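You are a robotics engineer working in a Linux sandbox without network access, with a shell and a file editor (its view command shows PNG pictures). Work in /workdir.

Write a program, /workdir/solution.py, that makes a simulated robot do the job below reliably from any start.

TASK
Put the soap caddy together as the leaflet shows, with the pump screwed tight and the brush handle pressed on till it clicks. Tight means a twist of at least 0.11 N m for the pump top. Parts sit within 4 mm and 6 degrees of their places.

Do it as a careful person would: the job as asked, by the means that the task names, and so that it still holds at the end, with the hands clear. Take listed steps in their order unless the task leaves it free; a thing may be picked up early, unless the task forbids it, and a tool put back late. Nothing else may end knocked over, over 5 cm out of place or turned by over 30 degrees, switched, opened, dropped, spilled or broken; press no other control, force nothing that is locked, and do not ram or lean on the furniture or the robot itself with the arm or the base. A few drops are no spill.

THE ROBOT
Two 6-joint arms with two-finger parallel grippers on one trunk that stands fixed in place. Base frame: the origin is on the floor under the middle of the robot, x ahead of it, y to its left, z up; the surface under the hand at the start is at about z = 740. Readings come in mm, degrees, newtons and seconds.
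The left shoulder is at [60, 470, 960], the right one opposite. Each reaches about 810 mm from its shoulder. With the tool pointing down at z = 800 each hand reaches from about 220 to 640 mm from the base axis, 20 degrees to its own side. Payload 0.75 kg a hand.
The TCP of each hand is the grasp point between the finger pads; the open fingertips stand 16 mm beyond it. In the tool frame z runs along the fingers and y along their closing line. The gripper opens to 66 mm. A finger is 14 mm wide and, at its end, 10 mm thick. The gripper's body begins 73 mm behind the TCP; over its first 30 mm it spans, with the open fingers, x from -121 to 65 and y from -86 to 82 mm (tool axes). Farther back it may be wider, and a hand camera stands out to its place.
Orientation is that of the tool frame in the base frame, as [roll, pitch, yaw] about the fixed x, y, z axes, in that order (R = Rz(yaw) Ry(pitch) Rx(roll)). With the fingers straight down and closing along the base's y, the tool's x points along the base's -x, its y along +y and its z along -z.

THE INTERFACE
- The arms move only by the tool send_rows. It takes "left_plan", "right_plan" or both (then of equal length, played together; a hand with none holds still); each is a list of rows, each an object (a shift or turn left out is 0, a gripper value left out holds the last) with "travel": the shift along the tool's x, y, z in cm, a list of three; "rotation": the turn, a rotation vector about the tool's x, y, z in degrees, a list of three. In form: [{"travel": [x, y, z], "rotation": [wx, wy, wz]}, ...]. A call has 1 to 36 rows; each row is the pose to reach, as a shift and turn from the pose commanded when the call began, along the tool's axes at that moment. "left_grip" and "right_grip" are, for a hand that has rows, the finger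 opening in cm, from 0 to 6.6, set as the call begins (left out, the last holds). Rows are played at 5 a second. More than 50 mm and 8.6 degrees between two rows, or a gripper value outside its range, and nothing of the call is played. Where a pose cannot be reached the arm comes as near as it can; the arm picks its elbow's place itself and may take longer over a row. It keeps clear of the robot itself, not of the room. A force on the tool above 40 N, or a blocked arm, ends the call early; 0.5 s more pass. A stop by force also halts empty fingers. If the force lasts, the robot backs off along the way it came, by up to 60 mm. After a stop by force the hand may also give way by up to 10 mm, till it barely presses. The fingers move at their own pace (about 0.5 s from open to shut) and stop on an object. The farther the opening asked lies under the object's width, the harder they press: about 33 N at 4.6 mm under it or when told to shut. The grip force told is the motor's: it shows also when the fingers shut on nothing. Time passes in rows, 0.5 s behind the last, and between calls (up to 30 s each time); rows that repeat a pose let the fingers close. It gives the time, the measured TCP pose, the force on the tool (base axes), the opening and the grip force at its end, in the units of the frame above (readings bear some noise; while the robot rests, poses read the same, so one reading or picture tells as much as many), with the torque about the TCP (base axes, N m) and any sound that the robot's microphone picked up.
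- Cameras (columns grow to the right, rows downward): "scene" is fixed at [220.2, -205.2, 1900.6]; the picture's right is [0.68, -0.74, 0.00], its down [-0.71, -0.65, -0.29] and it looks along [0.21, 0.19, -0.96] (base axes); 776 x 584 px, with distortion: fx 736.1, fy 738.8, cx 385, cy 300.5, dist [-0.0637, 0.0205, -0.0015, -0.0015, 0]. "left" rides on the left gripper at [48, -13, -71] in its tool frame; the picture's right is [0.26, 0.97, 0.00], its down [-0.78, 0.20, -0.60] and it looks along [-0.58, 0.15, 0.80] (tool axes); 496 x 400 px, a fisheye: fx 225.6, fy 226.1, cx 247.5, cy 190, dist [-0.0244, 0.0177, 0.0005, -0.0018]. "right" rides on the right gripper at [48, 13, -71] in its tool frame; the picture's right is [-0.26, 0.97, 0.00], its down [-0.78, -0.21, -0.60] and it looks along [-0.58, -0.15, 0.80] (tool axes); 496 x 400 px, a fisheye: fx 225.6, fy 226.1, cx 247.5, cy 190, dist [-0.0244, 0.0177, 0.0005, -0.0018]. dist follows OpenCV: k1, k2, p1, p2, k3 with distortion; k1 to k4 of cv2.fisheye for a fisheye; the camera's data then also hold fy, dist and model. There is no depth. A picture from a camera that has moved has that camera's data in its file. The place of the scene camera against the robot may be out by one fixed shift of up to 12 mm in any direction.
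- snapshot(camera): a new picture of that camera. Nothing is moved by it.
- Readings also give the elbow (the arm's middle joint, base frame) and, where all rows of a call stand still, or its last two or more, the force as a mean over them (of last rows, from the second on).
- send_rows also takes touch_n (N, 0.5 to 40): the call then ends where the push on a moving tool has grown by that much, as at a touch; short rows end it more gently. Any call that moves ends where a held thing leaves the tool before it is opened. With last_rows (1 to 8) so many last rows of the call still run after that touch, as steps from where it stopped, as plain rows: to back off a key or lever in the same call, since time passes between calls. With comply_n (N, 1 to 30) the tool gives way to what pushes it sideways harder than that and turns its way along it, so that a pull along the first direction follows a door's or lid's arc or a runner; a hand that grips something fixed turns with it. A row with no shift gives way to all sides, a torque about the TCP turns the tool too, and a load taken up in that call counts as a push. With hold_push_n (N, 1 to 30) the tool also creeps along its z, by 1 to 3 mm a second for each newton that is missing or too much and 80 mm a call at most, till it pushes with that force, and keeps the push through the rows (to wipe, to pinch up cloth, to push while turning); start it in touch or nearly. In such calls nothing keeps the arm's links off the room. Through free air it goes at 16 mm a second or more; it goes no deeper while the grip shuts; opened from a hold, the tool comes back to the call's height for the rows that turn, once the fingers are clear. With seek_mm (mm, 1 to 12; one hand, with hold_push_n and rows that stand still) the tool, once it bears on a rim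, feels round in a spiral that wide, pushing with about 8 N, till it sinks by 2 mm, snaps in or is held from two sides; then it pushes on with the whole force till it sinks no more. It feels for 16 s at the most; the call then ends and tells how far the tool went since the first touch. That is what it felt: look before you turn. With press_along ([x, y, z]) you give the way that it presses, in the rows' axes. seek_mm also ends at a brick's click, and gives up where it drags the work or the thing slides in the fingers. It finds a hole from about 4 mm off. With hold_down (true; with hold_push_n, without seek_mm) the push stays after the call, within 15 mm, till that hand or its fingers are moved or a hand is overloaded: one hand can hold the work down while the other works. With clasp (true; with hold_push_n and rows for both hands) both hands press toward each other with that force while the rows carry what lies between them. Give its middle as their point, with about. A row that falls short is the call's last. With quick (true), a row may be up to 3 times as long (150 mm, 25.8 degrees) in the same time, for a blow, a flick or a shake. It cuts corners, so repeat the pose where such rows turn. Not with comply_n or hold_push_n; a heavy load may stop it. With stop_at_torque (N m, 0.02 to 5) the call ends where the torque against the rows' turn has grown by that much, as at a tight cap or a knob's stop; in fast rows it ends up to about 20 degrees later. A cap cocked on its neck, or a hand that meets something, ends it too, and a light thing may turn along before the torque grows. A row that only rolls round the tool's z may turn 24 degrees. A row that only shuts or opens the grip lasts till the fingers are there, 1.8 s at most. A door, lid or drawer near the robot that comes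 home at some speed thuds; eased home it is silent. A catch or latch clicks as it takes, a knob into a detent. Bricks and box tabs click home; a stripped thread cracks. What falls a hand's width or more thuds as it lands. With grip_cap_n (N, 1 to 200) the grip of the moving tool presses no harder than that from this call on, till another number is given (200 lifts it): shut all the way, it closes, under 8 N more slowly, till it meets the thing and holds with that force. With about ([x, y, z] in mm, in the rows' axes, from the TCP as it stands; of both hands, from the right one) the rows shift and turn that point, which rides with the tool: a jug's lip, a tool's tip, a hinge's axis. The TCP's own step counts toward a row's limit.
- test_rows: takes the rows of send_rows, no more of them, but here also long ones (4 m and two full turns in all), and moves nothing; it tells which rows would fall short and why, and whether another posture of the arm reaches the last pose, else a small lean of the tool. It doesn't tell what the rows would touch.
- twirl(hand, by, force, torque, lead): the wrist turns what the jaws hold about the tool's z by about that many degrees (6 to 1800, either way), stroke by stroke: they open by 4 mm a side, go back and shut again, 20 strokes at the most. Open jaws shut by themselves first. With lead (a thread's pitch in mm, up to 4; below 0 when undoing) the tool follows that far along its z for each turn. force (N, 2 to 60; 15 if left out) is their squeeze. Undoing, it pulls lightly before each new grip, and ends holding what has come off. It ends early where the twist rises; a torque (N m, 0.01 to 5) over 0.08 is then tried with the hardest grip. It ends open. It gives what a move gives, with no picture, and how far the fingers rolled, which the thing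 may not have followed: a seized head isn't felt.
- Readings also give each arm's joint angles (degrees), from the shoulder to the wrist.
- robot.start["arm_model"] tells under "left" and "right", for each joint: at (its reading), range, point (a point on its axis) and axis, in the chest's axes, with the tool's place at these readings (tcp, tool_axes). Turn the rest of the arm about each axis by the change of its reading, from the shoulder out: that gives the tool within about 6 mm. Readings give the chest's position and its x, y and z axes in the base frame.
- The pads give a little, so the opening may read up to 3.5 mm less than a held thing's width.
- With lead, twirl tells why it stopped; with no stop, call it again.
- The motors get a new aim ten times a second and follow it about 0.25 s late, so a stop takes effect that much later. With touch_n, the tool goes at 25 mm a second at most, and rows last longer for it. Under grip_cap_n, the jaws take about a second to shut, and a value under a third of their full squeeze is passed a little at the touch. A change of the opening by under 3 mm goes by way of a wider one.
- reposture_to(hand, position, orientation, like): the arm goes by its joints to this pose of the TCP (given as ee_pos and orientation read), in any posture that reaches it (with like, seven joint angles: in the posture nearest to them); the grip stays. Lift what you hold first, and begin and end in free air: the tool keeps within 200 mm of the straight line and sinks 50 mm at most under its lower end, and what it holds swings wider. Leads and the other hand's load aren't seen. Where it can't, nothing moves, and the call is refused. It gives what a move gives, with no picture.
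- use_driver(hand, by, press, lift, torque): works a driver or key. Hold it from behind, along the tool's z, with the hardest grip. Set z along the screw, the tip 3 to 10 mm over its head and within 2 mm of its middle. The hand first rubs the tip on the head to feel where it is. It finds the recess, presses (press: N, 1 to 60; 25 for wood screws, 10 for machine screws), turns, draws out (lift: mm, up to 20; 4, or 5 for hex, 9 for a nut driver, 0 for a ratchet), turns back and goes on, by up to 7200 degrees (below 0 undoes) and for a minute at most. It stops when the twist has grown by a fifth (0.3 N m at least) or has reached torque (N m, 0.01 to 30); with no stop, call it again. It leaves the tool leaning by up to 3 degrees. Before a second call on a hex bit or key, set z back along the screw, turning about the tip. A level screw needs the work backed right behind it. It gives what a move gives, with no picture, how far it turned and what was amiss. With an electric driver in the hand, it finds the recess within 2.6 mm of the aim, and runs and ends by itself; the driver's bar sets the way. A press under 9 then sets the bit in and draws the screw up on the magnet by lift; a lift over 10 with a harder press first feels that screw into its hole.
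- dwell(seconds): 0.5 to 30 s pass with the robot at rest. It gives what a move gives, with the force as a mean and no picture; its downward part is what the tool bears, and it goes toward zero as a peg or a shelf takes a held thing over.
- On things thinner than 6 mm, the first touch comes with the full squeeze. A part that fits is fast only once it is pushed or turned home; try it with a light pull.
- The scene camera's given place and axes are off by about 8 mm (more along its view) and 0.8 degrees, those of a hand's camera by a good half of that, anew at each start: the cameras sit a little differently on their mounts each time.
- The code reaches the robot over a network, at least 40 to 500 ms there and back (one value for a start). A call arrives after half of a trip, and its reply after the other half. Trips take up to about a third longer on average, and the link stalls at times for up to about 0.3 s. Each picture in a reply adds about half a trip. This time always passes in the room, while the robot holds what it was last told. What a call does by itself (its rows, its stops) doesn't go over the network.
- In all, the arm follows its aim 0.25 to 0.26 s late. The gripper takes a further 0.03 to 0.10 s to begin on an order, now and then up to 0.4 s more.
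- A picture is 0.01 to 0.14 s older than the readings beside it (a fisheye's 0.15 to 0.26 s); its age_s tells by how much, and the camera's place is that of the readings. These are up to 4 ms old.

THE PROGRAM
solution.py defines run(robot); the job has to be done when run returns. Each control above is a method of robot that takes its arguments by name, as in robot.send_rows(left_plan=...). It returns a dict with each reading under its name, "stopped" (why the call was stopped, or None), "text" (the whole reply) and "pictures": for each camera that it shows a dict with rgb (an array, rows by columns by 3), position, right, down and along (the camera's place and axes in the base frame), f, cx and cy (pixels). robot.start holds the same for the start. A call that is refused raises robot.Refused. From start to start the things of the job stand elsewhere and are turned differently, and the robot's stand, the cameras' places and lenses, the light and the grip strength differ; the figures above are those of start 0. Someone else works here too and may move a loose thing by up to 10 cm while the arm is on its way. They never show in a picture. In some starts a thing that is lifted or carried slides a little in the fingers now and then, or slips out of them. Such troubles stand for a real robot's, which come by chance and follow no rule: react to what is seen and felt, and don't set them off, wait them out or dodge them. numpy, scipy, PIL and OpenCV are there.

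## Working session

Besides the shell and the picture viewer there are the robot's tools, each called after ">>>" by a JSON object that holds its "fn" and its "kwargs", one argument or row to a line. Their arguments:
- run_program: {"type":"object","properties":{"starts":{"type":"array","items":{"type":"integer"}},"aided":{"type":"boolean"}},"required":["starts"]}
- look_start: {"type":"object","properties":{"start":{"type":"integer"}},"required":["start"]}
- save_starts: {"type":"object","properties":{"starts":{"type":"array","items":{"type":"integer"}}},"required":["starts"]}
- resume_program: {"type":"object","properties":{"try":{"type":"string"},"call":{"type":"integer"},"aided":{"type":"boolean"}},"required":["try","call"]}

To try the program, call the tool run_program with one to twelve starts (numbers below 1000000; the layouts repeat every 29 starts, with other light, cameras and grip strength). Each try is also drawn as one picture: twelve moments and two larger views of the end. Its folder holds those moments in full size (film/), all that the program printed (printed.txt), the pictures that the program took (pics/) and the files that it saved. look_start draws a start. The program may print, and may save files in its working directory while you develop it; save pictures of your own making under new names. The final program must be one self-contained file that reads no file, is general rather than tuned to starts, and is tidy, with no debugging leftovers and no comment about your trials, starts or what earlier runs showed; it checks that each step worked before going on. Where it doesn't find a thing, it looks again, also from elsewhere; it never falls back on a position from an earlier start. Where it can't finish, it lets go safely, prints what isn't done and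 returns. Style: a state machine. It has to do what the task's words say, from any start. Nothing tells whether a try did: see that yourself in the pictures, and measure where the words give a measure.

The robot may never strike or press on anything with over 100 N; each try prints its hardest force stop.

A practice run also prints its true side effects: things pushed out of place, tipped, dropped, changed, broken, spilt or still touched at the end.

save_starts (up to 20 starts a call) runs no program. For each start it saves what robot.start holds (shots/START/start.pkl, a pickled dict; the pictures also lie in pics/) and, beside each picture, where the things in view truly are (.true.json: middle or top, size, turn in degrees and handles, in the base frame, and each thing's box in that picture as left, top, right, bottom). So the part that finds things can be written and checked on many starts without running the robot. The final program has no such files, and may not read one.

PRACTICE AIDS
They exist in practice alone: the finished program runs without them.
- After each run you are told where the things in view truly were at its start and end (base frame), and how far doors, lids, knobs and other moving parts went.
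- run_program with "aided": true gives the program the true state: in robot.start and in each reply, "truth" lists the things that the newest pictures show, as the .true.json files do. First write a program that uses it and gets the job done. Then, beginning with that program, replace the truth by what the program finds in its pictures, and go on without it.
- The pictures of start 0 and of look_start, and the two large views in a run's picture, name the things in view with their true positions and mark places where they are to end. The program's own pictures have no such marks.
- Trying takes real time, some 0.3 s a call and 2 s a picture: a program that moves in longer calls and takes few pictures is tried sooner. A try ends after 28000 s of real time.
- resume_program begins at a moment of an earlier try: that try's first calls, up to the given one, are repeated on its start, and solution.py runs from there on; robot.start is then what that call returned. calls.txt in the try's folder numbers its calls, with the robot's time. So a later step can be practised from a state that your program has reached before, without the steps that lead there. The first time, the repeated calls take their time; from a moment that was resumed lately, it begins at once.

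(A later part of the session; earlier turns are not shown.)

View /workdir/v/a.png

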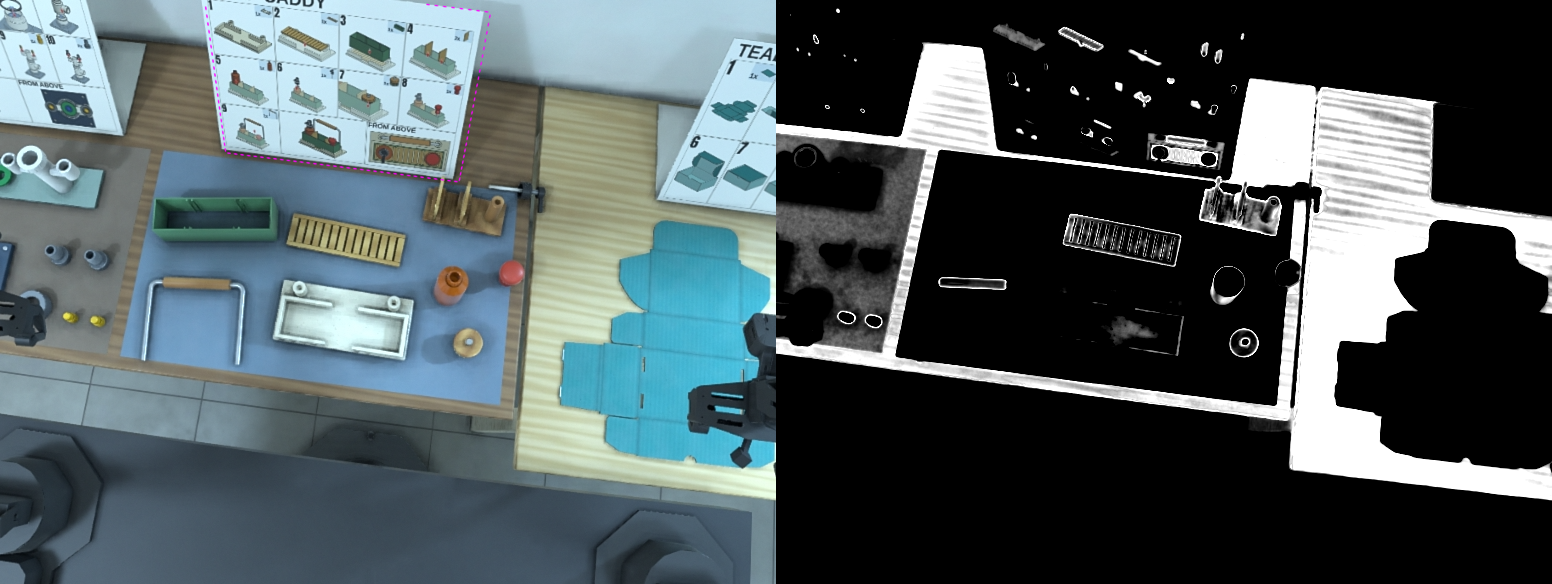

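```bash
cd /workdir && cmp solution.py final_v2.py && wc -l src/*.py && cat src/d_view.py && cat t45.py
```

```text
   178 src/a_geo.py
   287 src/b_shape.py
    50 src/c_hand.py
   241 src/d_view.py
   562 src/e_world.py
   547 src/f_plan.py
   291 src/g_arm.py
   649 src/h_job.py
  2805 total
from c_hand import *
# ---------------------------------------------------------------- pictures

# hue, its spread, then the ranges of saturation and of brightness against the mat's
COLOURS = {BAMBOO: (38, 9, 0.25, 1.1, 0.08, 9), GREEN: (115, 34, 0.17, 1.1, 0.08, 9), BROWN: (28, 8, 0.42, 1.1, 0.15, 1.7),
           ORANGE: (21, 7.5, 0.48, 1.1, 0.08, 9), RED: (5, 8, 0.35, 1.1, 0.08, 9), WOOD: (32, 8, 0.3, 0.9, 0.08, 9),
           BRISTLE: (42, 14, 0.2, 0.8, 0.2, 9)}
MAT = np.array([112.0, 121.0, 127.0])


def ramp(v, edge, width):
    return np.clip(0.5 + (v - edge) / width, 0, 1)


def likeness(raw, gain):
    """How well each pixel suits each material, from 0 to 1; gain balances the picture on the mat's colour."""
    rgb = raw * gain.astype(np.float32)
    glare, blank = ramp(raw.max(2), 240, 24), ramp(raw.min(2), 232, 24)
    hue, saturation, value = cv2.split(cv2.cvtColor(rgb, cv2.COLOR_RGB2HSV))
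    value = value / MAT.max()
    warmth = np.log((rgb[..., 0] + 8) / (rgb[..., 2] + 8))
    like = {m: ramp(-np.abs(wrapped(hue - h)), -1.4 * dh - 10 * glare, dh) * ramp(saturation, s0 * (1 - 0.4 * glare), 0.12) * ramp(-saturation, -s1, 0.12)
            * ramp(value, v0, 0.15) * ramp(-value, -v1, 0.4) for m, (h, dh, s0, s1, v0, v1) in COLOURS.items()}
    pale = ramp(-saturation, -0.3, 0.12)
    shaded = ramp(warmth, 0.1, 0.08) * ramp(-saturation, -0.42, 0.1) * ramp(-np.abs(hue - 40), -16, 10) * ramp(value, 0.38, 0.15) * ramp(-value, -1, 0.3)
    like[CREAM] = np.maximum(pale * np.maximum(ramp(warmth, 0.04, 0.1) * ramp(value, 0.8, 0.4), blank), shaded)
    like[WHITE] = np.maximum(pale * np.maximum(ramp(warmth, 0.0, 0.1) * ramp(value, 1.1, 0.3), blank), shaded)
    like[STEEL] = pale * np.maximum(ramp(warmth, -0.03, 0.08) * ramp(value, 0.35, 0.3), np.maximum(ramp(value, 1.45, 0.3), blank))
    like[BLACK] = like[ROBOT] = ramp(-value, -0.62, 0.25) * ramp(-saturation * np.maximum(value, 0.3), -0.14, 0.08)
    like[GROUND] = 0 * value
    return np.stack([like[m] for m in range(len(like))], -1).astype(np.float32)


def sampled(image, uv):
    uv = uv.astype(np.float32)
    return cv2.remap(image, uv[..., 0], uv[..., 1], cv2.INTER_LINEAR, borderMode=cv2.BORDER_REPLICATE)


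def in_sight(cam, P, margin=4):
    """Pixels of points in the camera's frame, and which of them the picture covers."""
    uv = project(cam, P)
    height, width = cam["rgb"].shape[:2]
    seen = (P[..., 2] > 0.3 * norm(P)) & (uv > margin).all(-1) & (uv < [width - 1 - margin, height - 1 - margin]).all(-1)
    if cam["model"] == "fisheye":
        seen &= norm(uv - [cam["cx"], cam["cy"]]) < width / 2 - 2 - margin
    return uv, seen


def cast_all(things, eye, rays):
    """How far rays from eye go among things (pairs of shape and pose), and the material that they meet."""
    far, what = np.full(len(rays), np.inf), np.zeros(len(rays), int)
    for shape, M in things:
        v = apply(M, shape.middle) - eye
        k = np.flatnonzero((v @ v - np.maximum(rays @ v, 0) ** 2 < shape.radius**2))
        if len(k):
            f, w = shape.cast(apply(inv(M), eye), rays[k] @ M[:3, :3])
            nearer = f < far[k]
            far[k[nearer]], what[k[nearer]] = f[nearer], w[nearer]
    return far, what


class Edges:
    """The visible edge points of a shape in a picture, each with the picture's edges nearby that might be it."""

    def __init__(self, view, shape, M, things, reach):
        """M is the shape's pose and things are all that can hide it, in the camera's frame."""
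        points, stretches, smooth = shape.samples(inv(M)[:3, 3])
        lever, P, along = points - shape.middle, apply(M, points), stretches @ M[:3, :3].T
        uv, seen = in_sight(view.cam, P)
        seen[seen] = cast_all(things, np.zeros(3), unit(P[seen]))[0] > norm(P[seen]) - 1.5
        lever, P, along, uv, smooth = lever[seen], P[seen], along[seen], uv[seen], smooth[seen]
        rate = np.stack([project(view.cam, P + 0.01 * e) - uv for e in I3], -1) / 0.01
        tangent = np.einsum("nij,nj->ni", rate, along)
        normal = unit(tangent)[:, ::-1] * [-1, 1]
        across = np.einsum("ni,nij->nj", normal, rate)
        pixel = across / norm(across)[:, None] ** 2
        sides = [cast_all(things, np.zeros(3), unit(P + u * 1.5 * pixel)) for u in SIDES]
        keep = (norm(tangent) > 0.5) & ~(smooth & (sides[0][1] == sides[1][1]))
        for far, what in sides:
            keep &= (far > norm(P) - 12) | ((what != ROBOT) & (far > norm(P) - 40))
        push = (across @ M[:3, :3])[keep]
        self.rates = np.c_[push, np.radians(np.cross(lever[keep], push))]
        self.uv, self.normal = uv[keep], normal[keep]
        self.length = np.minimum(norm(tangent[keep]), 12.0)
        self.noise, self.leeway = np.hypot(0.3, 0.12 * norm(push)), np.hypot(0.75, 0.5 * norm(push))
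        self.telling = self.length * np.where(sides[0][1] == sides[1][1], 0.3, 1.0)[keep]
        self.count = len(self.uv)
        if self.count:
            self._find(view, [what[keep] for _, what in sides], reach)

    def _find(self, view, materials, reach):
        d = np.arange(-2 * int(reach) - 6, 2 * int(reach) + 7) / 2
        line = self.uv[:, None] + d[None, :, None] * self.normal[:, None]
        side = (self.normal[:, ::-1] * [-1, 1])[:, None]
        strip = sum(sampled(view.rgb, line + o * side) for o in (-1, 0, 1)) / 3
        step = norm(strip[:, 2:] - strip[:, :-2]) / (strip[:, 1:-1].max(2) + 50)
        before, here, after = step[:, 2:-4], step[:, 3:-3], step[:, 4:-2]
        offset = d[4:-4] + 0.25 * (before - after) / np.minimum(before - 2 * here + after, -1e-6)
        score = ((here > before) & (here >= after)) * here**2 / (here**2 + 0.055**2)
        col, row = np.moveaxis(np.clip(np.rint(line).astype(int), 0, np.array(view.rgb.shape[1::-1]) - 1), -1, 0)
        a, b = (m[:, None] for m in materials)
        low, high = (row[:, :-8], col[:, :-8]), (row[:, 8:], col[:, 8:])
        suits_a = np.where(a == GROUND, 1 - 0.6 * view.like[(*low, b)], view.like[(*low, a)])
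        suits_b = np.where(b == GROUND, 1 - 0.6 * view.like[(*high, a)], view.like[(*high, b)])
        score = score * np.where(a == b, 0.1 + 0.7 * np.maximum(suits_a, suits_b), (0.2 + 0.8 * suits_a) * (0.2 + 0.8 * suits_b))
        best = np.argsort(-score, axis=1)[:, :5]
        self.score = np.take_along_axis(score, best, 1)
        self.offset = np.where(self.score > 0, np.take_along_axis(offset, best, 1), 99)

    def support(self, moves, blur):
        """For each move of the shape (six numbers), how well each candidate edge is met."""
        miss = self.offset - (moves @ self.rates.T)[..., None]
        return self.score * np.exp(-0.5 * (miss / np.hypot(blur, self.noise)[:, None]) ** 2)

    def share(self, move):
        """How much of the edges is met after a move, with leeway for the model's own errors."""
        miss = (self.offset - (self.rates @ move)[:, None]) / self.leeway[:, None]
        return np.minimum((self.score * np.exp(-0.5 * miss**2)).max(1) / 0.25, 1) @ self.telling / self.telling.sum()

    def worth(self, moves, blur):
        return np.log(1 + self.support(moves, blur).max(-1) / 0.15) @ self.length / 12

    def settle(self, moves, mean, spread, blurs, trust):
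        """Slides each move onto the edges under a prior; gives the moves and the information in the edges."""
        prior = np.linalg.inv(spread)
        for blur in blurs:
            met = self.support(moves, blur)
            sharp = met**2
            aim = (sharp * self.offset).sum(-1) / (sharp.sum(-1) + 1e-12)
            weight = met.max(-1) / (met.max(-1) + 0.15) * self.length * trust / (self.noise**2 + 0.25 * blur**2)
            information = np.einsum("kn,ni,nj->kij", weight, self.rates, self.rates)
            moves = np.linalg.solve(information + prior, ((weight * aim) @ self.rates + prior @ mean)[..., None])[..., 0]
        return moves, information


class View:
    """One picture with its colours balanced on the mat."""

    def __init__(self, camera, cam, eye, arms, gain):
        self.camera, self.cam, self.eye, self.arms = camera, cam, eye, arms
        ground = np.stack(np.meshgrid(np.arange(270.0, 620, 6), np.arange(-290.0, 300, 6), [TABLE]), -1).reshape(-1, 3)
        uv, seen = in_sight(cam, apply(inv(eye), ground))
        rgb = cam["rgb"][uv[seen, 1].astype(int), uv[seen, 0].astype(int)] + 1.0
        tint = rgb / rgb.mean(1, keepdims=True) * gain / gain.mean() - MAT / MAT.mean()
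        mat = (norm(tint) < 0.1) & (rgb.mean(1) > 55) & (rgb.mean(1) < 200)
        if mat.sum() > 200:
            cool = tint[:, 0] - tint[:, 2]
            mat &= cool < np.percentile(cool[mat], 25) + 0.06
            gain = MAT / np.median(rgb[mat], axis=0)
        self.gain = gain
        self.rgb = cam["rgb"].astype(np.float32)
        self.like = likeness(cv2.GaussianBlur(self.rgb, (0, 0), 0.6), gain)

    def discount(self, earlier, things):
        """Rules out the pixels that look as they did in an earlier picture of a fixed camera, but for where things lay then."""
        now, then = (cv2.GaussianBlur(view.rgb * view.gain.astype(np.float32), (0, 0), 1) for view in (self, earlier))
        same = ramp(-norm(now - then) / (then.max(2) + 30), -0.12, 0.08)
        covered = np.zeros(same.shape, np.uint8)
        for shape, M in things:
            cv2.fillConvexPoly(covered, cv2.convexHull(project(self.cam, apply(inv(self.eye) @ M, shape.corners)).astype(np.int32)), 1)
        self.like *= (1 - same * (1 - cv2.dilate(covered, np.ones((9, 9)))))[..., None]

    def evidence(self, points, materials, things):
        """How much the picture speaks for (1) or against (-1) each of a part's materials at each point, and which points it shows."""
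        P = apply(inv(self.eye), points)
        uv, seen = in_sight(self.cam, P, 1)
        col, row = np.rint(uv[seen]).astype(int).T
        first, which = np.unique(row // 2 * 1000 + col // 2, return_index=True, return_inverse=True)[1:]
        far, what = (a[which] for a in cast_all(things + self.arms, self.eye[:3, 3], unit(points[seen][first] - self.eye[:3, 3])))
        like = self.like[..., materials][row, col]
        taken = self.like[row, col, what] * (what != ROBOT)
        votes = np.zeros((len(points), len(materials)), np.float32)
        votes[seen] = np.maximum(like, 0.7 * like.max(1, keepdims=True)) * (2 - taken[:, None]) - 1
        seen[seen] = far > norm(P[seen]) - 2
        return votes * seen[:, None], seen

    def outline_match(self, shape, poses, shifts, things):
        """For each pose of a shape and each shift of it, how well its edges lie on the picture's."""
        smooth = cv2.GaussianBlur(self.rgb, (0, 0), 0.8)
        gx, gy = (np.gradient(smooth, axis=k) / (smooth.max(2, keepdims=True) + 50) for k in (1, 0))
        tensor = np.dstack([(gx * gx - gy * gy).sum(2), 2 * (gx * gy).sum(2)]) / ((gx * gx + gy * gy).sum(2, keepdims=True) + 0.025**2)
        tensor, back, scores = cv2.GaussianBlur(tensor, (0, 0), 2), inv(self.eye), []
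        things = [(thing, back @ M) for thing, M in things + self.arms]
        w = np.stack(np.meshgrid(*2 * [np.arange(-60, 61) / 50]), -1).reshape(-1, 2)
        depth = cast_all(things, np.zeros(3), np.c_[unit(w) * np.sin(norm(w))[:, None], np.cos(norm(w))])[0].reshape(121, 121)
        for M in poses:
            M = back @ M
            points, stretches, _ = shape.samples(inv(M)[:3, 3])
            P, along = apply(M, points), stretches @ M[:3, :3].T
            keep = cast_all([(shape, M)], np.zeros(3), unit(P))[0] > norm(P) - 1.5
            if not keep.any():
                scores.append(np.zeros(len(shifts)))
                continue
            P, along = P[keep], along[keep]
            tangent = (project(self.cam, P + 0.01 * along) - project(self.cam, P)) / 0.01
            tx, ty = unit(tangent).T
            P = (P + (shifts @ back[:3, :3].T)[:, None]).astype(np.float32)
            uv, seen = in_sight(self.cam, P)
            w = unit(P[..., :2]) * np.arccos(np.clip(unit(P)[..., 2:], 0.37, 1))
            seen &= depth[tuple(np.rint(60 + 50 * w[..., ::-1]).astype(int).transpose(2, 0, 1))] > norm(P) - 3
            length = np.minimum(norm(tangent), 12.0) * seen
            met = (sampled(tensor, uv) * np.c_[ty * ty - tx * tx, -2 * tx * ty]).sum(2)
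            scores.append((met * length).sum(1) / np.sqrt(length.sum(1) + 100))
        return np.array(scores)

    def search(self, eye, group, blockers, poses, radius, cell=2.0):
        """Slides each of the poses over the table within radius, matching the colours of the group's silhouette.

        The group is a list of shapes with their poses against its first. Gives (score, pose) for each pose.
        """
        main = group[0][0]
        centre = apply(poses[0], main.middle)
        half = int((main.radius * 1.25 + 22) / cell)
        span = np.arange(-half - int(radius / cell), half + int(radius / cell) + 1) * cell
        plane = centre + np.stack(np.meshgrid(span, span, [0.0]), -1)[:, :, 0]
        uv, seen = in_sight(self.cam, apply(inv(eye), plane), 1)
        rays = plane[::3, ::3] - eye[:3, 3]
        far, other = (a.reshape(rays.shape[:2]) for a in cast_all(blockers, eye[:3, 3], unit(rays).reshape(-1, 3)))
        free, other = (a.repeat(3, 0).repeat(3, 1)[:len(span), :len(span)] for a in (far > norm(rays), other))
        like = np.dstack([sampled(self.like[..., m], uv) for m in range(ROBOT + 1)])
        taken = np.take_along_axis(like, other[..., None], 2)[..., 0] * (other != ROBOT)
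        materials = {s[0] for shape, _ in group for s in shape.solids}
        evidence = {m: (2 * like[..., m] * (1 - taken) - 1) * (seen & free) for m in materials}
        found = []
        for M in poses:
            labels = np.zeros((2 * half + 1, 2 * half + 1), np.uint8)
            solids = [(s[0], apply(M @ place, s[1]) - eye[:3, 3]) for shape, place in group for s in shape.solids]
            for material, v in sorted(solids, key=lambda s: -norm(s[1]).max()):
                flat = eye[:2, 3] + v[:, :2] * (centre[2] - eye[2, 3]) / np.minimum(v[:, 2:], -20) - centre[:2]
                cv2.fillConvexPoly(labels, cv2.convexHull(np.rint((flat / cell + half) * 16).astype(np.int32)), material, shift=4)
            score, total = 0, 1e-6
            for m in materials:
                inside = (labels == m).astype(np.float32)
                band = cv2.dilate(inside, np.ones((9, 9))) * (labels == 0)
                weight = np.sqrt(inside.sum())
                template = weight * (inside / (inside.sum() + 1) - band / (band.sum() + 1))
                score, total = score + cv2.matchTemplate(evidence[m], template, cv2.TM_CCORR), total + 2 * weight
            _, best, _, at = cv2.minMaxLoc(score / total)
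            found.append((best, shifted(M, [*((np.array(at) - len(score) // 2) * cell), 0])))
        return sorted(found, key=lambda f: -f[0])

from dv import *
import glob,time
def cam(f):
    c=json.load(open(f.replace('.png','.json'))); c['rgb']=cv2.imread(f)[...,::-1].copy(); return c
fs=sorted(glob.glob('runs/052_start1047/pics/*_scene.png')); print(fs[:3])
j=ck('046_start206','000_survey'); j2=ck('046_start206','199_choose') if glob.glob('runs/046_start206/ck/199_choose*') else None
print([f.split('/')[-1] for f in sorted(glob.glob('runs/046_start206/ck/*')) if 190<int(f.split('/')[-1][:3])<203])
c=cam(fs[1]); print({k:v for k,v in c.items() if k!='rgb'})
w=World(c); p=Planner(w)
for h in HANDS: w.read(h,p.home[h],66)
v=w.view('scene',c)
print('leaflet',w.find(v,'leaflet',LEAFLET_SPOTS,75,0.8),w.trials)
for name in RESTS:
    if name not in ("leaflet", *PARTITIONS): print(name,w.find(v,name,TABLE_SPOTS,95,0.72),w.trials[:2], name in w.base and apply(w.where(name),SHAPES[name].middle))
print(w.where('leaflet') if 'leaflet' in w.base else None)
cv2.imwrite('v/a.png',overlay(w,v,list(w.base),2.2))
```

```bash
cd /workdir && cat src/e_world.py
```

```text
from d_view import *
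# ---------------------------------------------------------------- the estimate of the world

MOUNT = {"left": pose((48.0, -12.7, -70.0), from_vector((-31.15, -23.96, 72.45))),
         "right": pose((48.0, 12.8, -70.5), from_vector((-25.68, -33.37, 100.82)))}
# Independent causes of error in an arm's six joints and in its shoulder's place. The wrist is off by some degrees,
# but the fingertips only by some millimetres.
ARM_ERRORS = np.r_[[[-1.05, 0, 0, 3.7, 0, 0, 0, -3.7, 0], [0, 0, 0, 0, 2.2, 0, 7.1, 0, 0]], np.diag([0.3, 0.4, 0.45, 0.5, 0.5, 2.8, 2, 2, 2])]
JOINT_PLAY = np.array([0.2, 0.2, 0.25, 0.35, 0.35, 0.35])
PADS = pose(8 * UP)
PICTURE_ERROR = np.diag([0.08, 0.08, 0.08, 0.05, 0.05, 0.05]) ** 2
SURE_FIT, GOOD_FIT, FAIR_FIT = 0.75, 0.66, 0.58  # shares of a part's edges that the picture bears out

# How each part lies on the table: its poses at yaw 0, the yaws worth trying, and the doubt in its height and lean.
FLAT = (0.2, 0.2)
ANY_YAW, HALF_TURN = range(0, 360, 10), range(0, 180, 10)
RESTS = {"leaflet": ([I4], range(-105, -74, 3), (4.0, 1.5)), "dish": ([I4], ANY_YAW, FLAT), "frame": ([I4], HALF_TURN, FLAT),
         "grid": ([I4], HALF_TURN, FLAT), "stand": ([I4], ANY_YAW, FLAT),
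         "bottle": ([I4], [0], FLAT), "handle": ([I4], [0], FLAT), "head": ([I4], [0], FLAT),
         "rail": ([pose((0, 0, 4.0), rot_x(-87.9))], ANY_YAW, (0.7, 0.7)),
         "pump": ([pose((0, 0, 26.0), rot_y(98) @ rot_z(a)) for a in (-13, 193)], ANY_YAW, (5.0, 12.0))}
PARTITIONS = ("partition 1", "partition 2")
RESTS.update(dict.fromkeys(PARTITIONS, ([pose((0, 0, 2.5), rot_y(90 * u)) for u in SIDES], HALF_TURN, FLAT)))
REVERSIBLE = ("grid", "frame", *PARTITIONS)
PLACED = (*REVERSIBLE, "bottle", "pump", "head", "handle", "rail")


def resting(name, rest, xy, yaw):
    """The pose of a part that lies on the table in this way with its middle over xy."""
    M = pose((0, 0, TABLE), rot_z(yaw)) @ rest
    return shifted(M, [*(xy - apply(M, SHAPES[name].middle)[:2]), 0])


def upright(name, M):
    """The same pose, but the right way up if the part is alike at both ends."""
    middle = SHAPES[name].middle
    return M @ pose(middle, rot_x(180)) @ pose(-middle) if M[2, 2] < 0 and name in REVERSIBLE else M


def unlike(name, A, B):
    """How far the surface of a part at one pose strays from that at another."""
    return SHAPES[name].distances(apply(inv(B) @ A, SHAPES[name].skin[:, :3])).max()


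def distinct(name, poses, count):
    """The first so many of a part's poses that differ from each other."""
    found = []
    for M in poses:
        if len(found) < count and all(unlike(name, M, N) > 6 for N in found):
            found.append(M)
    return found


def spun(M, point, angles):
    """Pose M turned about the vertical through a point, by each of the angles."""
    return [pose(point, rot_z(a)) @ shifted(M, -point) for a in angles]


def camera_pose(cam):
    return pose(cam["position"], Rotation.from_matrix(np.column_stack([cam[k] for k in ("right", "down", "along")])).as_matrix())


class World:
    """A Kalman filter over the errors of both arms, of the cameras' mounts and of the parts' poses.

    Each part's pose is kept against its holder: the table (None), a hand or another part.
    """

    def __init__(self, scene):
        keys = ["scene"] + [(hand, k) for hand in HANDS for k in ("joints", "shoulder", "play", "mount")] + list(SHAPES)
        ends = np.cumsum([3 if key[-1] == "shoulder" else 6 for key in keys])
        self.block = dict(zip(keys, np.split(np.arange(ends[-1]), ends[:-1])))
        self.x, self.P = np.zeros(ends[-1]), np.zeros((ends[-1], ends[-1]))
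        self.scene = camera_pose(scene)
        self.base, self.holder, self.q, self.opening, self.lost = {}, {}, {}, {}, []
        self.forget("scene", [8, 8, 12, 0.7, 0.7, 0.7])
        for hand in HANDS:
            k = np.r_[self.block[hand, "joints"], self.block[hand, "shoulder"]]
            self.P[np.ix_(k, k)] = ARM_ERRORS.T @ ARM_ERRORS
            self.forget((hand, "play"), JOINT_PLAY)
            self.forget((hand, "mount"), [3.8, 3.0, 4.5, 0.3, 0.25, 0.3])
        self.gain = {camera: np.ones(3) for camera in ("scene", *HANDS)}
        self.random = np.random.default_rng(0)

    # -- bookkeeping

    @property
    def x(self):
        return self._x

    @x.setter
    def x(self, x):
        self._x = x
        SHOULDER.update({hand: SHOULDER_READ[hand] + x[self.block[hand, "shoulder"]] for hand in HANDS})

    def forget(self, key, sigma):
        k = self.block[key]
        self.x[k], self.P[k], self.P[:, k] = 0, 0, 0
        self.loosen(key, sigma)

    def loosen(self, key, sigma):
        """Adds doubt. A part turns about its middle or, in a hand, about the pads."""
        J = np.diag(np.array(sigma, float))
        if self.holder.get(key) in HANDS:
            J[:3, 3:] = np.radians(np.cross(J[3:, 3:], apply(inv(PADS) @ self.base[key], SHAPES[key].middle))).T
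        self.P[np.ix_(self.block[key], self.block[key])] += J @ J.T

    def put(self, name, M, holder, sigma):
        """Sets a part's pose (given in the base frame); sigma is its doubt along and about the holder's axes."""
        self.base[name], self.holder[name] = M if holder is None else inv(self.where(holder)) @ M, holder
        self.forget(name, sigma)
        self.lost = [n for n in self.lost if n != name]
        for partition, slot in zip(PARTITIONS, STAND_SLOTS):
            if name == "stand" and partition not in self.base:
                self.put(partition, M @ slot, name, [0.5, 1, 0.2, 0.5, 1.5, 1])

    def lose(self, name, fall):
        """Enters a part as lost after a fall of about that height."""
        self.put(name, shifted(self.where(name), -fall * UP), None, [5] * 6)
        self.lost.append(name)

    def expect(self, name, M, sigma):
        """Takes in that a part lies at a pose in its holder's frame, within sigma."""
        k, middle, now = self.block[name], SHAPES[name].middle, inv(self.where(self.holder[name])) @ self.where(name)
        gain = self.P[:, k] @ np.linalg.inv(self.P[np.ix_(k, k)] + np.diag(sigma) ** 2)
        self.x = self.x + gain @ np.r_[apply(M, middle) - apply(now, middle), to_vector(M[:3, :3] @ now[:3, :3].T)]
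        self.P = self.P - gain @ self.P[k]

    def saved(self):
        return [v.copy() for v in (self.x, self.P, self.base, self.holder, self.lost)]

    def restore(self, saved):
        self.x, self.P, self.base, self.holder, self.lost = (v.copy() for v in saved)

    def swap(self, a, b):
        """Exchanges the names of two like parts."""
        order = np.arange(len(self.x))
        order[self.block[a]], order[self.block[b]] = self.block[b], self.block[a]
        self.x, self.P = self.x[order], self.P[np.ix_(order, order)]
        for table in (self.base, self.holder):
            table[a], table[b] = table[b], table[a]

    def read(self, hand, q, opening):
        """Takes an arm's readings; the play in its joints is known the less the farther they have moved."""
        if hand in self.q:
            moved = np.abs(q - self.q[hand])
            keep = np.exp(-(moved + 0.2 * moved.max()) / 40)
            k = self.block[hand, "play"]
            self.x[k] *= keep
            self.P[k] *= keep[:, None]
            self.P[:, k] *= keep
            self.loosen((hand, "play"), JOINT_PLAY * np.sqrt(1 - keep**2))
        self.q[hand], self.opening[hand] = q, opening

    def joint_error(self, hand, x=None):
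        x = self.x if x is None else x
        return x[self.block[hand, "joints"]] + x[self.block[hand, "play"]]

    def joints(self, hand, x=None):
        """An arm's true joint angles."""
        return self.q[hand] + self.joint_error(hand, x)

    def where(self, name, x=None):
        """The pose of a part or of a hand's tool."""
        x = self.x if x is None else x
        if name in HANDS:
            return shifted(forward(name, self.joints(name, x)), (x - self.x)[self.block[name, "shoulder"]])
        d, M, middle = x[self.block[name]], self.base[name], SHAPES[name].middle
        R = from_vector(d[3:]) @ M[:3, :3]
        M = pose(apply(M, middle) + d[:3] - R @ middle, R)
        return M if self.holder[name] is None else self.where(self.holder[name], x) @ M

    def mount(self, hand, x=None):
        d = (self.x if x is None else x)[self.block[hand, "mount"]]
        return pose(MOUNT[hand][:3, 3] + d[:3], from_vector(d[3:]) @ MOUNT[hand][:3, :3])

    def eye(self, camera, x=None):
        if camera == "scene":
            return self.scene @ nudge((self.x if x is None else x)[self.block["scene"]])
        return self.where(camera, x) @ self.mount(camera, x)

    def shape(self, name):
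        return finger_shape(round(4 * self.opening[name]) / 4) if name in HANDS else SHAPES[name]

    def riders(self, name):
        """All parts that move with this part or hand."""
        direct = [n for n in self.base if self.holder[n] == name]
        return direct + [n for d in direct for n in self.riders(d)]

    def held(self, hand):
        return next(iter(self.riders(hand)), None)

    def root(self, name):
        """The hand, or the part on the table, that carries a part."""
        return self.root(self.holder[name]) if self.holder.get(name) else name

    def known(self):
        """The parts that aren't lost."""
        gone = self.lost + [n for name in self.lost for n in self.riders(name)]
        return [n for n in self.base if n not in gone]

    def parts(self, without=(), x=None):
        """Shape and pose of the parts."""
        return [(SHAPES[n], self.where(n, x)) for n in self.known() if n not in without]

    def arm(self, hand, x=None):
        things = arm_things(hand, self.joints(hand, x), self.opening[hand])
        return [(shape, shifted(M, (self.where(hand, x) - things[0][1])[:3, 3])) for shape, M in things]

    def scenery(self, camera, without=(), x=None):
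        """All that can get into a camera's view."""
        return self.parts(without, x) + self.arms_in_view(camera, x)

    def arms_in_view(self, camera, x=None):
        return [thing for hand in HANDS for thing in self.arm(hand, x)[:1 if hand == camera else 4]]

    def causes(self, name):
        """The blocks of the state that a pose depends on."""
        if name is None:
            return []
        if name in HANDS:
            return [(name, "joints"), (name, "shoulder"), (name, "play")]
        return [name] + (self.causes(self.holder[name]) if name != "scene" else [])

    def linearised(self, function, keys, x):
        """A pose that depends on the state, and its rates of change in its own axes."""
        M, H = function(x), np.zeros((6, len(x)))
        back = inv(M)
        for i in np.concatenate([self.block[k] for k in set(keys)]):
            y = x.copy()
            y[i] += 1e-3
            D = (back @ function(y) - I4) / 1e-3
            H[:, i] = np.r_[D[:3, 3], np.degrees([D[2, 1], D[0, 2], D[1, 0]])]
        return M, H

    def seen_from(self, camera, name, x):
        """The pose of a thing's middle in a camera's frame, linearised."""
        keys = self.causes(name) + self.causes(camera) + ([(camera, "mount")] if camera in HANDS else [])
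        middle = pose(self.shape(name).middle)
        return self.linearised(lambda y: inv(self.eye(camera, y)) @ self.where(name, y) @ middle, keys, x)

    def doubt(self, name, point, other):
        """The covariance of a point of one thing, and of its turn, against another thing, in the first one's axes."""
        keys = self.causes(name) + self.causes(other)
        H = self.linearised(lambda y: inv(self.where(other, y)) @ self.where(name, y) @ pose(point), keys, self.x)[1]
        return H @ self.P @ H.T

    # -- looking

    def view(self, camera, cam):
        view = View(camera, cam, self.eye(camera), self.arms_in_view(camera), self.gain[camera])
        self.gain[camera] = view.gain
        return view

    def edges(self, view, name, x, reach):
        back = inv(self.eye(view.camera, x))
        things = [(shape, back @ M) for shape, M in self.scenery(view.camera, x=x)]
        return Edges(view, self.shape(name), back @ self.where(name, x), things, reach)

    def fit(self, view, name, guess=None):
        """Fits a thing's edges in a picture, from the estimate or from a guess at its pose.

        Gives the share of its edges that were met, their length in pixels, and the state and covariance that follow.
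        """
        x = self.x
        M, H = self.seen_from(view.camera, name, x)
        cloud = H @ self.P @ H.T + PICTURE_ERROR
        if guess is not None:
            aim = inv(self.eye(view.camera)) @ guess @ pose(self.shape(name).middle)
            share = np.linalg.inv(cloud + np.diag([2.0, 2, 2, 3, 3, 3]) ** 2)
            x, cloud = x + self.P @ H.T @ share @ between(M, aim), cloud - cloud @ share @ cloud
        for turn in range(3):
            M, H = self.seen_from(view.camera, name, x)
            spread, mean = H @ self.P @ H.T + PICTURE_ERROR, H @ (self.x - x)
            moves, blurs, reach = np.zeros((1, 6)), (1.0, 0.7, 0.5, 0.4), 4
            if turn == 0:
                rates = self.edges(view, name, x, 1).rates
                if len(rates) < 8:
                    return 0.0, 0.0, self.x, self.P
                wide = np.sqrt(np.percentile(np.einsum("ni,ij,nj->n", rates, cloud, rates), 80))
                reach = np.clip(3 * wide, 4, 30)
            edges = self.edges(view, name, x, reach)
            if edges.count < 8:
                return 0.0, 0.0, self.x, self.P
            if turn == 0 and wide > 0.6:
                blur = np.clip(wide / 3, 0.8, 3.5)
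                moves = self.random.multivariate_normal(np.zeros(6), 1.3 * cloud, int(np.clip(150 * wide, 100, 1200)), method="eigh")
                moves = np.r_[moves[np.argsort(-edges.worth(moves, blur))[:15]], np.zeros((1, 6))]
                blurs = np.geomspace(blur, 0.5, 7)
            trust = 1 / 12 if turn == 0 else 1 / (12 + edges.length.sum() / 20)
            moves, information = edges.settle(moves, mean, spread, blurs, trust)
            strain = np.einsum("ki,ij,kj->k", moves - mean, np.linalg.inv(spread), moves - mean)
            k = np.argmax(edges.worth(moves, 0.5) - strain / 2)
            x = self.x + self.P @ H.T @ np.linalg.solve(spread, moves[k] - mean)
        information = information[k]
        link = self.P @ H.T
        P = self.P - link @ np.linalg.solve(np.eye(6) + information @ spread, information) @ link.T
        self.last = (edges, moves[k], strain[k])  # DEV
        return edges.share(moves[k]), edges.length.sum(), x, (P + P.T) / 2

    def find_fingers(self, view):
        """Learns how a hand's camera sits from the dark outline of the fingers. Gives whether they fitted."""
        hand, k = view.camera, self.block[view.camera, "mount"]
        points, along, _ = self.shape(hand).samples(np.zeros(3))
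        back = inv(self.mount(hand))
        uv = project(view.cam, apply(back, points))
        normal = unit(project(view.cam, apply(back, points + 0.01 * along)) - uv)[:, ::-1] * [-1, 1]
< truncated lines 308-327 >
...self.x)[1]
        guess, on_table = None, self.holder[name] is None
        if on_table and np.percentile(np.einsum("ni,ij,nj->n", rates, H @ self.P @ H.T, rates), 80) > 7**2:
            middle = apply(self.where(name), SHAPES[name].middle)
            score, guess = self.search(view, name, spun(self.where(name), middle, (-6, -3, 0, 3, 6)), 60)[0]
            if score < 0.25:
                return 0.0
        if on_table:
            height, lean = RESTS[name][2]
            self.loosen(name, [0.3, 0.3, height / 20, lean / 10, lean / 10, 0.2])
        share, length, x, P = self.fit(view, name, guess)
        self.note = f"{name} {share:.2f}/{self.last[2]:.0f}" if length else ""  # DEV
        if share >= GOOD_FIT and length > 40:
            self.x, self.P = x, P
        return share * (length > 40)

    def shows(self, view, name):
        """Whether enough of a part should be in a picture to tell if it is there."""
        return self.edges(view, name, self.x, 1).telling.sum() > (60 if view.camera == "scene" else 130)

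    def look(self, view, first=()):
        """Refines all parts that show well in a picture, the largest first. Gives how well each of them fitted."""
        size = {n: self.edges(view, n, self.x, 1).length.sum() for n in self.known() if n != "leaflet"}
        order = sorted((n for n in size if size[n] > 150 or n in first), key=lambda n: (n not in first, -size[n]))
        self.notes = []  # DEV
        shares = {}
        for name in order:
            self.note = name + " -"  # DEV
            shares[name] = self.refine(view, name)
            self.notes.append(self.note)  # DEV
        view.eye = self.eye(view.camera)
        return shares

    def look_all(self, views, names):
        """Looks at all pictures. A fit to wrong edges spoils those after it, so if a named part fits ill the other order is tried too.

        Gives the parts that were seen, and for each named part how well it fitted in the pictures that should show it.
        """
        before, results = self.saved(), []
        for order in (views, views[::-1])[:len(views)]:
            self.restore(before)
            looks = {view: self.look(view, names) for view in order}
            named = {name: [looks[view].get(name, 0) for view in views if self.shows(view, name)] for name in names}
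            seen = {name for look in looks.values() for name in look if look[name] >= GOOD_FIT}
            results.append((np.mean(sum(named.values(), []) or [0]), self.saved(), seen, named))
            if min(sum(named.values(), [1])) > 0.85:
                break
        _, state, seen, named = max(results, key=lambda result: result[0], default=(0, before, set(), {}))
        self.restore(state)
        return seen, named

    def colour_match(self, view, name):
        """How well a picture's colours suit a part, at points spread over what is in sight of it."""
        eye, M = self.eye(view.camera), self.where(name)
        points = apply(M, SHAPES[name].skin[:, :3])
        rays = unit(points - eye[:3, 3])
        far, what = cast_all([(SHAPES[name], M)], eye[:3, 3], rays)
        uv, seen = in_sight(view.cam, apply(inv(eye), points))
        seen &= far < cast_all(self.scenery(view.camera, [name]), eye[:3, 3], rays)[0]
        col, row = np.rint(uv[seen]).astype(int).T
        return view.like[row, col, what[seen]]

    def credible(self, views, name):
        """Whether a loose part rests on something, and where a hand's camera has it in sight and sees its colours."""
        M, views = self.where(name), [view for view in views if view.camera in HANDS]
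        lowest = apply(M, SHAPES[name].corners)[:, 2].min() - TABLE
        rests = -8 < lowest < 6 or lowest > 0 and clearance([(SHAPES[name], M)], self.parts([name] + self.riders(name)), 6) < 6
        return rests and sum(self.edges(view, name, self.x, 1).telling.sum() for view in views) > 60 \
            and np.concatenate([self.colour_match(view, name) for view in views]).mean() > 0.35

    def agreement(self, views, name):
        """The share of a part's edges that the pictures bear out, all in all."""
        shares, lengths = np.array([self.fit(view, name)[:2] for view in views]).T
        return shares @ lengths**0.5 / (np.sum(lengths**0.5) + 0.5)

    # -- searching

    def search(self, view, name, poses, radius, cell=2.0):
        """The poses, each moved over the table to where the colours of the part and its riders suit best."""
        group = [name] + self.riders(name)
        shapes = [(SHAPES[n], inv(self.where(name)) @ self.where(n)) for n in group]
        return view.search(self.eye(view.camera), shapes, self.scenery(view.camera, group), poses, radius, cell)

    def find(self, view, name, spots, radius, least=FAIR_FIT):
        """Searches for a part that rests on the table near one of the spots, and keeps it if it is found."""
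        rests, yaws, (height, lean) = RESTS[name]
        before, sigma = self.saved(), [25, 25, height, lean, lean, 10]
        self.put(name, I4, None, sigma)
        rough = [self.search(view, name, [resting(name, r, xy, a) for a in yaws], radius, 3.0)[0] for xy in spots for r in rests]
        rough = [M for score, M in sorted(rough, key=lambda f: -f[0])[:4] if score > 0.15]
        trials = []
        for M, flip in itertools.product(rough, (0, 180) if name in ("dish", "stand") else (0,)):
            middle = apply(M, SHAPES[name].middle)
            score, M = self.search(view, name, spun(M, middle, flip + np.arange(-9, 10, 3) if len(yaws) > 1 else [0]), 14)[0]
            if score > 0.2 and not any(norm(between(M, t[2])) < 5 for t in trials):
                self.put(name, M, None, sigma)
                share, length, x, P = self.fit(view, name, M)
                trials.append((score + share * (length > 30), share, M, x, P))
        self.trials = sorted([t[:2] for t in trials])[::-1]  # DEV
        best = max(trials, key=lambda t: t[0], default=None)
        if best is None or best[0] < 1.08 or best[1] < least:
            self.restore(before)
            return False
        self.base[name], self.x, self.P = best[2:]
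        self.loosen(name, [2, 2, height / 2, lean / 1.5, lean / 1.5, 2])
        return True

    def sighted(self, view, name, spots):
        """The pose in which a part seems to rest on the table, in a list that is empty if it doesn't show."""
        before = self.saved()
        poses = [self.where(name)] if self.find(view, name, spots, 95) else []
        self.restore(before)
        return poses

    def strayed(self, views, name):
        """The likeliest poses of a part that has slid between the fingers, or of the pump that has turned or tipped on its bottle."""
        M, holder = self.where(name), self.holder[name]
        if holder in HANDS:
            plane, turns, reach = self.where(holder) @ PADS @ pose(R=rot_x(90)), [rot_z(a) for a in both_ways(42, 3)], 36
        else:
            plane, turns, reach = M @ pose(COLLAR_RIM * UP), [rot_z(a) for a in range(0, 360, 5)], 6
            turns += [from_vector(lean * rot_z(a)[:, 0]) for a in range(0, 360, 20) for lean in (10, 20)]
        poses = [plane @ pose(R=R) @ inv(plane) @ M for R in turns]
        shifts = np.array([plane[:3, :2] @ xy for xy in itertools.product(both_ways(reach, 2), repeat=2) if np.hypot(*xy) < reach + 1])
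        scores = sum(view.outline_match(SHAPES[name], poses, shifts, self.parts([name] + self.riders(name))) for view in views)
        best = zip(*np.unravel_index(np.argsort(-scores, axis=None)[:300], scores.shape))
        return distinct(name, (shifted(poses[i], shifts[j]) for i, j in best), 4)

    def aim_nozzle(self, views):
        """Turns the pump about its axis if the pictures show its nozzle better there; its round body says nothing about that."""
        M = self.where("pump")
        others, poses = self.parts(["pump"]) + [(PUMP_BODY, M)], [M @ pose(R=rot_z(a)) for a in range(0, 360, 3)]
        best = poses[sum(view.outline_match(NOZZLE, poses, np.zeros((1, 3)), others) for view in views).argmax()]

        def share(view, N):
            back = inv(view.eye)
            edges = Edges(view, NOZZLE, back @ N, [(shape, back @ T) for shape, T in others + view.arms + [(NOZZLE, N)]], 3)
            return edges.share(np.zeros(6)) if edges.count > 8 else 0.5

        now, then = (np.mean([share(view, N) for view in views]) for N in (M, best))
        print("   nozzle", round(between(M, best)[5]), round(now, 2), round(then, 2))  # DEV
        if abs(between(M, best)[5]) > 5 and then > max(now + 0.15, GOOD_FIT):
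            self.put("pump", best, "bottle", [0.5, 0.5, 0.7, 0.7, 0.7, 3])
            for view in views:
                self.refine(view, "pump")

    def hunt(self, views, name, low, high, cell):
        """The likeliest poses of a lost part, in any attitude, within a box: where the pictures agree on its colours."""
        skin, others = SHAPES[name].skin, self.parts([name] + self.riders(name))
        materials, kind = np.unique(skin[:, 3].astype(int), return_inverse=True)
        grid = np.stack(np.meshgrid(*(np.arange(a, b, cell) for a, b in zip(low, high)), indexing="ij"), -1)
        votes, seen = zip(*(view.evidence(grid.reshape(-1, 3), materials, others) for view in views))
        field = ((sum(votes) - 0.2) / (sum(seen)[:, None] + 0.5)).astype(np.float32).reshape(*grid.shape[:3], -1)
        field = np.pad(field, [(1, 1)] * 3 + [(0, 0)], constant_values=-1)
        soft = gaussian_filter(np.maximum(field, 0), [4 / cell] * 3 + [0], mode="constant") + 0.1 * field

        def score(field, middles, turns):
            cells = (middles[:, None] + (skin[:, :3] - SHAPES[name].middle) @ turns.transpose(0, 2, 1) - low) / cell + 1.5
            return field[(*np.moveaxis(np.clip(cells.astype(int), 0, np.array(field.shape[:3]) - 1), -1, 0), kind)].mean(1)

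        count, random = 3000, self.random
        level = np.array([1, 1, 1] if name in PLACED else [0, 0, 1])
        weight = np.maximum(soft[1:-1, 1:-1, 1:-1].max(3).ravel(), 0).astype(float) ** 2 + 1e-12
        angles = random.uniform(0, 360, (count, 3))
        angles[::2, :2] = np.round(angles[::2, :2] / 90) * 90
        turns = Rotation.from_euler("xyz", angles * level, degrees=True).as_matrix()
        on_skin = skin[random.integers(len(skin), size=count), :3] - SHAPES[name].middle
        middles = grid.reshape(-1, 3)[random.choice(len(weight), count, p=weight / weight.sum())] - np.einsum("nij,nj->ni", turns, on_skin)
        for step, size in enumerate(np.geomspace(14, 1.0, 9)):
            stage = soft if step < 6 else field
            scores = score(stage, middles, turns)
            keep = np.argsort(-scores)[:max(60, count >> step)]
            middles, turns, scores = middles[keep], turns[keep], scores[keep]
            for _ in range(5 + 5 * step):
                shift, turn = random.normal(0, size, (2, len(keep), 3)) * random.uniform(0, 1, (2, len(keep), 1))
                turned = Rotation.from_rotvec(turn * level * 1.3 / SHAPES[name].radius).as_matrix() @ turns
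                tried = score(stage, middles + shift, turned)
                better = tried > scores
                middles[better], turns[better], scores[better] = (middles + shift)[better], turned[better], tried[better]
        return distinct(name, [upright(name, pose(middles[k], turns[k]) @ pose(-SHAPES[name].middle)) for k in np.argsort(-scores)], 5)

    def leads(self, views, name, spots):
        """The spots of a grid over the table, the most promising first: where a lost part's main colour shows, then what is hidden."""
        points, others = spots.reshape(-1, 3), self.parts([name] + self.riders(name))
        material = np.bincount(SHAPES[name].skin[:, 3].astype(int)).argmax()
        votes, seen = zip(*(view.evidence(points, [material], others) for view in views))
        above = points.mean(0) + 9000 * UP
        covered = cast_all(others, above, unit(points - above))[0] < norm(points - above) + 6
        promise = gaussian_filter(np.where(covered, -1, (sum(votes)[:, 0] - 0.2) / (sum(seen) + 0.5)).reshape(spots.shape[:2]), 2).ravel()
        while promise.max() > -1:
            best = points[promise.argmax()]
            promise[norm(points - best) < 70] = -1
            yield best

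    def adopt(self, views, name, poses, holder, sigma, least):
        """Fits a part in the pictures from each of the poses, and keeps the best if that share of its edges is met."""
        before = self.saved()
        best = least, before
        self.trials = []  # DEV
        for M in poses:
            self.restore(before)
            self.put(name, M, holder, sigma)
            for view in views:
                share, _, x, P = self.fit(view, name)
                if share > 0.45:
                    self.x, self.P = x, P
            share = self.agreement(views, name) * (holder is not None or self.credible(views, name))
            self.trials.append(round(float(share), 2))  # DEV
            if share > best[0]:
                best = share, self.saved()
        self.restore(best[1])
        print("   adopt", name, self.trials, name in self.base and between(poses[0], self.where(name)))  # DEV
        return best[1] is not before

    def search_around(self, views, name, M, least):
        """Searches for a part in any attitude around a pose. Gives whether it was found."""
        middle, reach = apply(M, SHAPES[name].middle)[:2], SHAPES[name].radius + 70
        poses = self.hunt(views, name, np.r_[middle - reach, TABLE], np.r_[middle + reach, TABLE + 175], 4)
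        poses += [N for view in views if view.camera in HANDS for N in self.sighted(view, name, [middle])]
        return self.adopt(views, name, [M] + poses, None, [4, 4, 4, 6, 6, 6], least)

    def regain(self, views, name):
        """Searches around for a part that doesn't fit where it was. Gives whether it was found."""
        M, holder, root = self.where(name), self.holder[name], self.root(name)
        if holder in (*HANDS, "bottle"):
            sigma, now = [2, 1.5, 2, 4, 4, 4], self.agreement(views, name)
            found = self.adopt(views[::-1], name, [M], holder, sigma, max(now + 0.05, 0.85)) \
                or self.adopt(views, name, [M] + self.strayed(views, name), holder, sigma, max(now + 0.08, GOOD_FIT)) or now > FAIR_FIT
            if found or holder in HANDS:
                return found
        if holder is None and any(self.find(view, name, [apply(M, SHAPES[name].middle)[:2]], 130, 0.75) for view in views):
            return True
        if holder and root in self.known() and all(self.refine(view, root) < GOOD_FIT for view in views) and self.regain(views, root):
            M = self.where(name)
        return self.adopt(views, name, [M], holder, [3] * 6, 0.75) or len(views) > 1 and self.search_around(views, name, M, SURE_FIT) \
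            or self.adopt(views, name, [M], holder, [3] * 6, FAIR_FIT)
```

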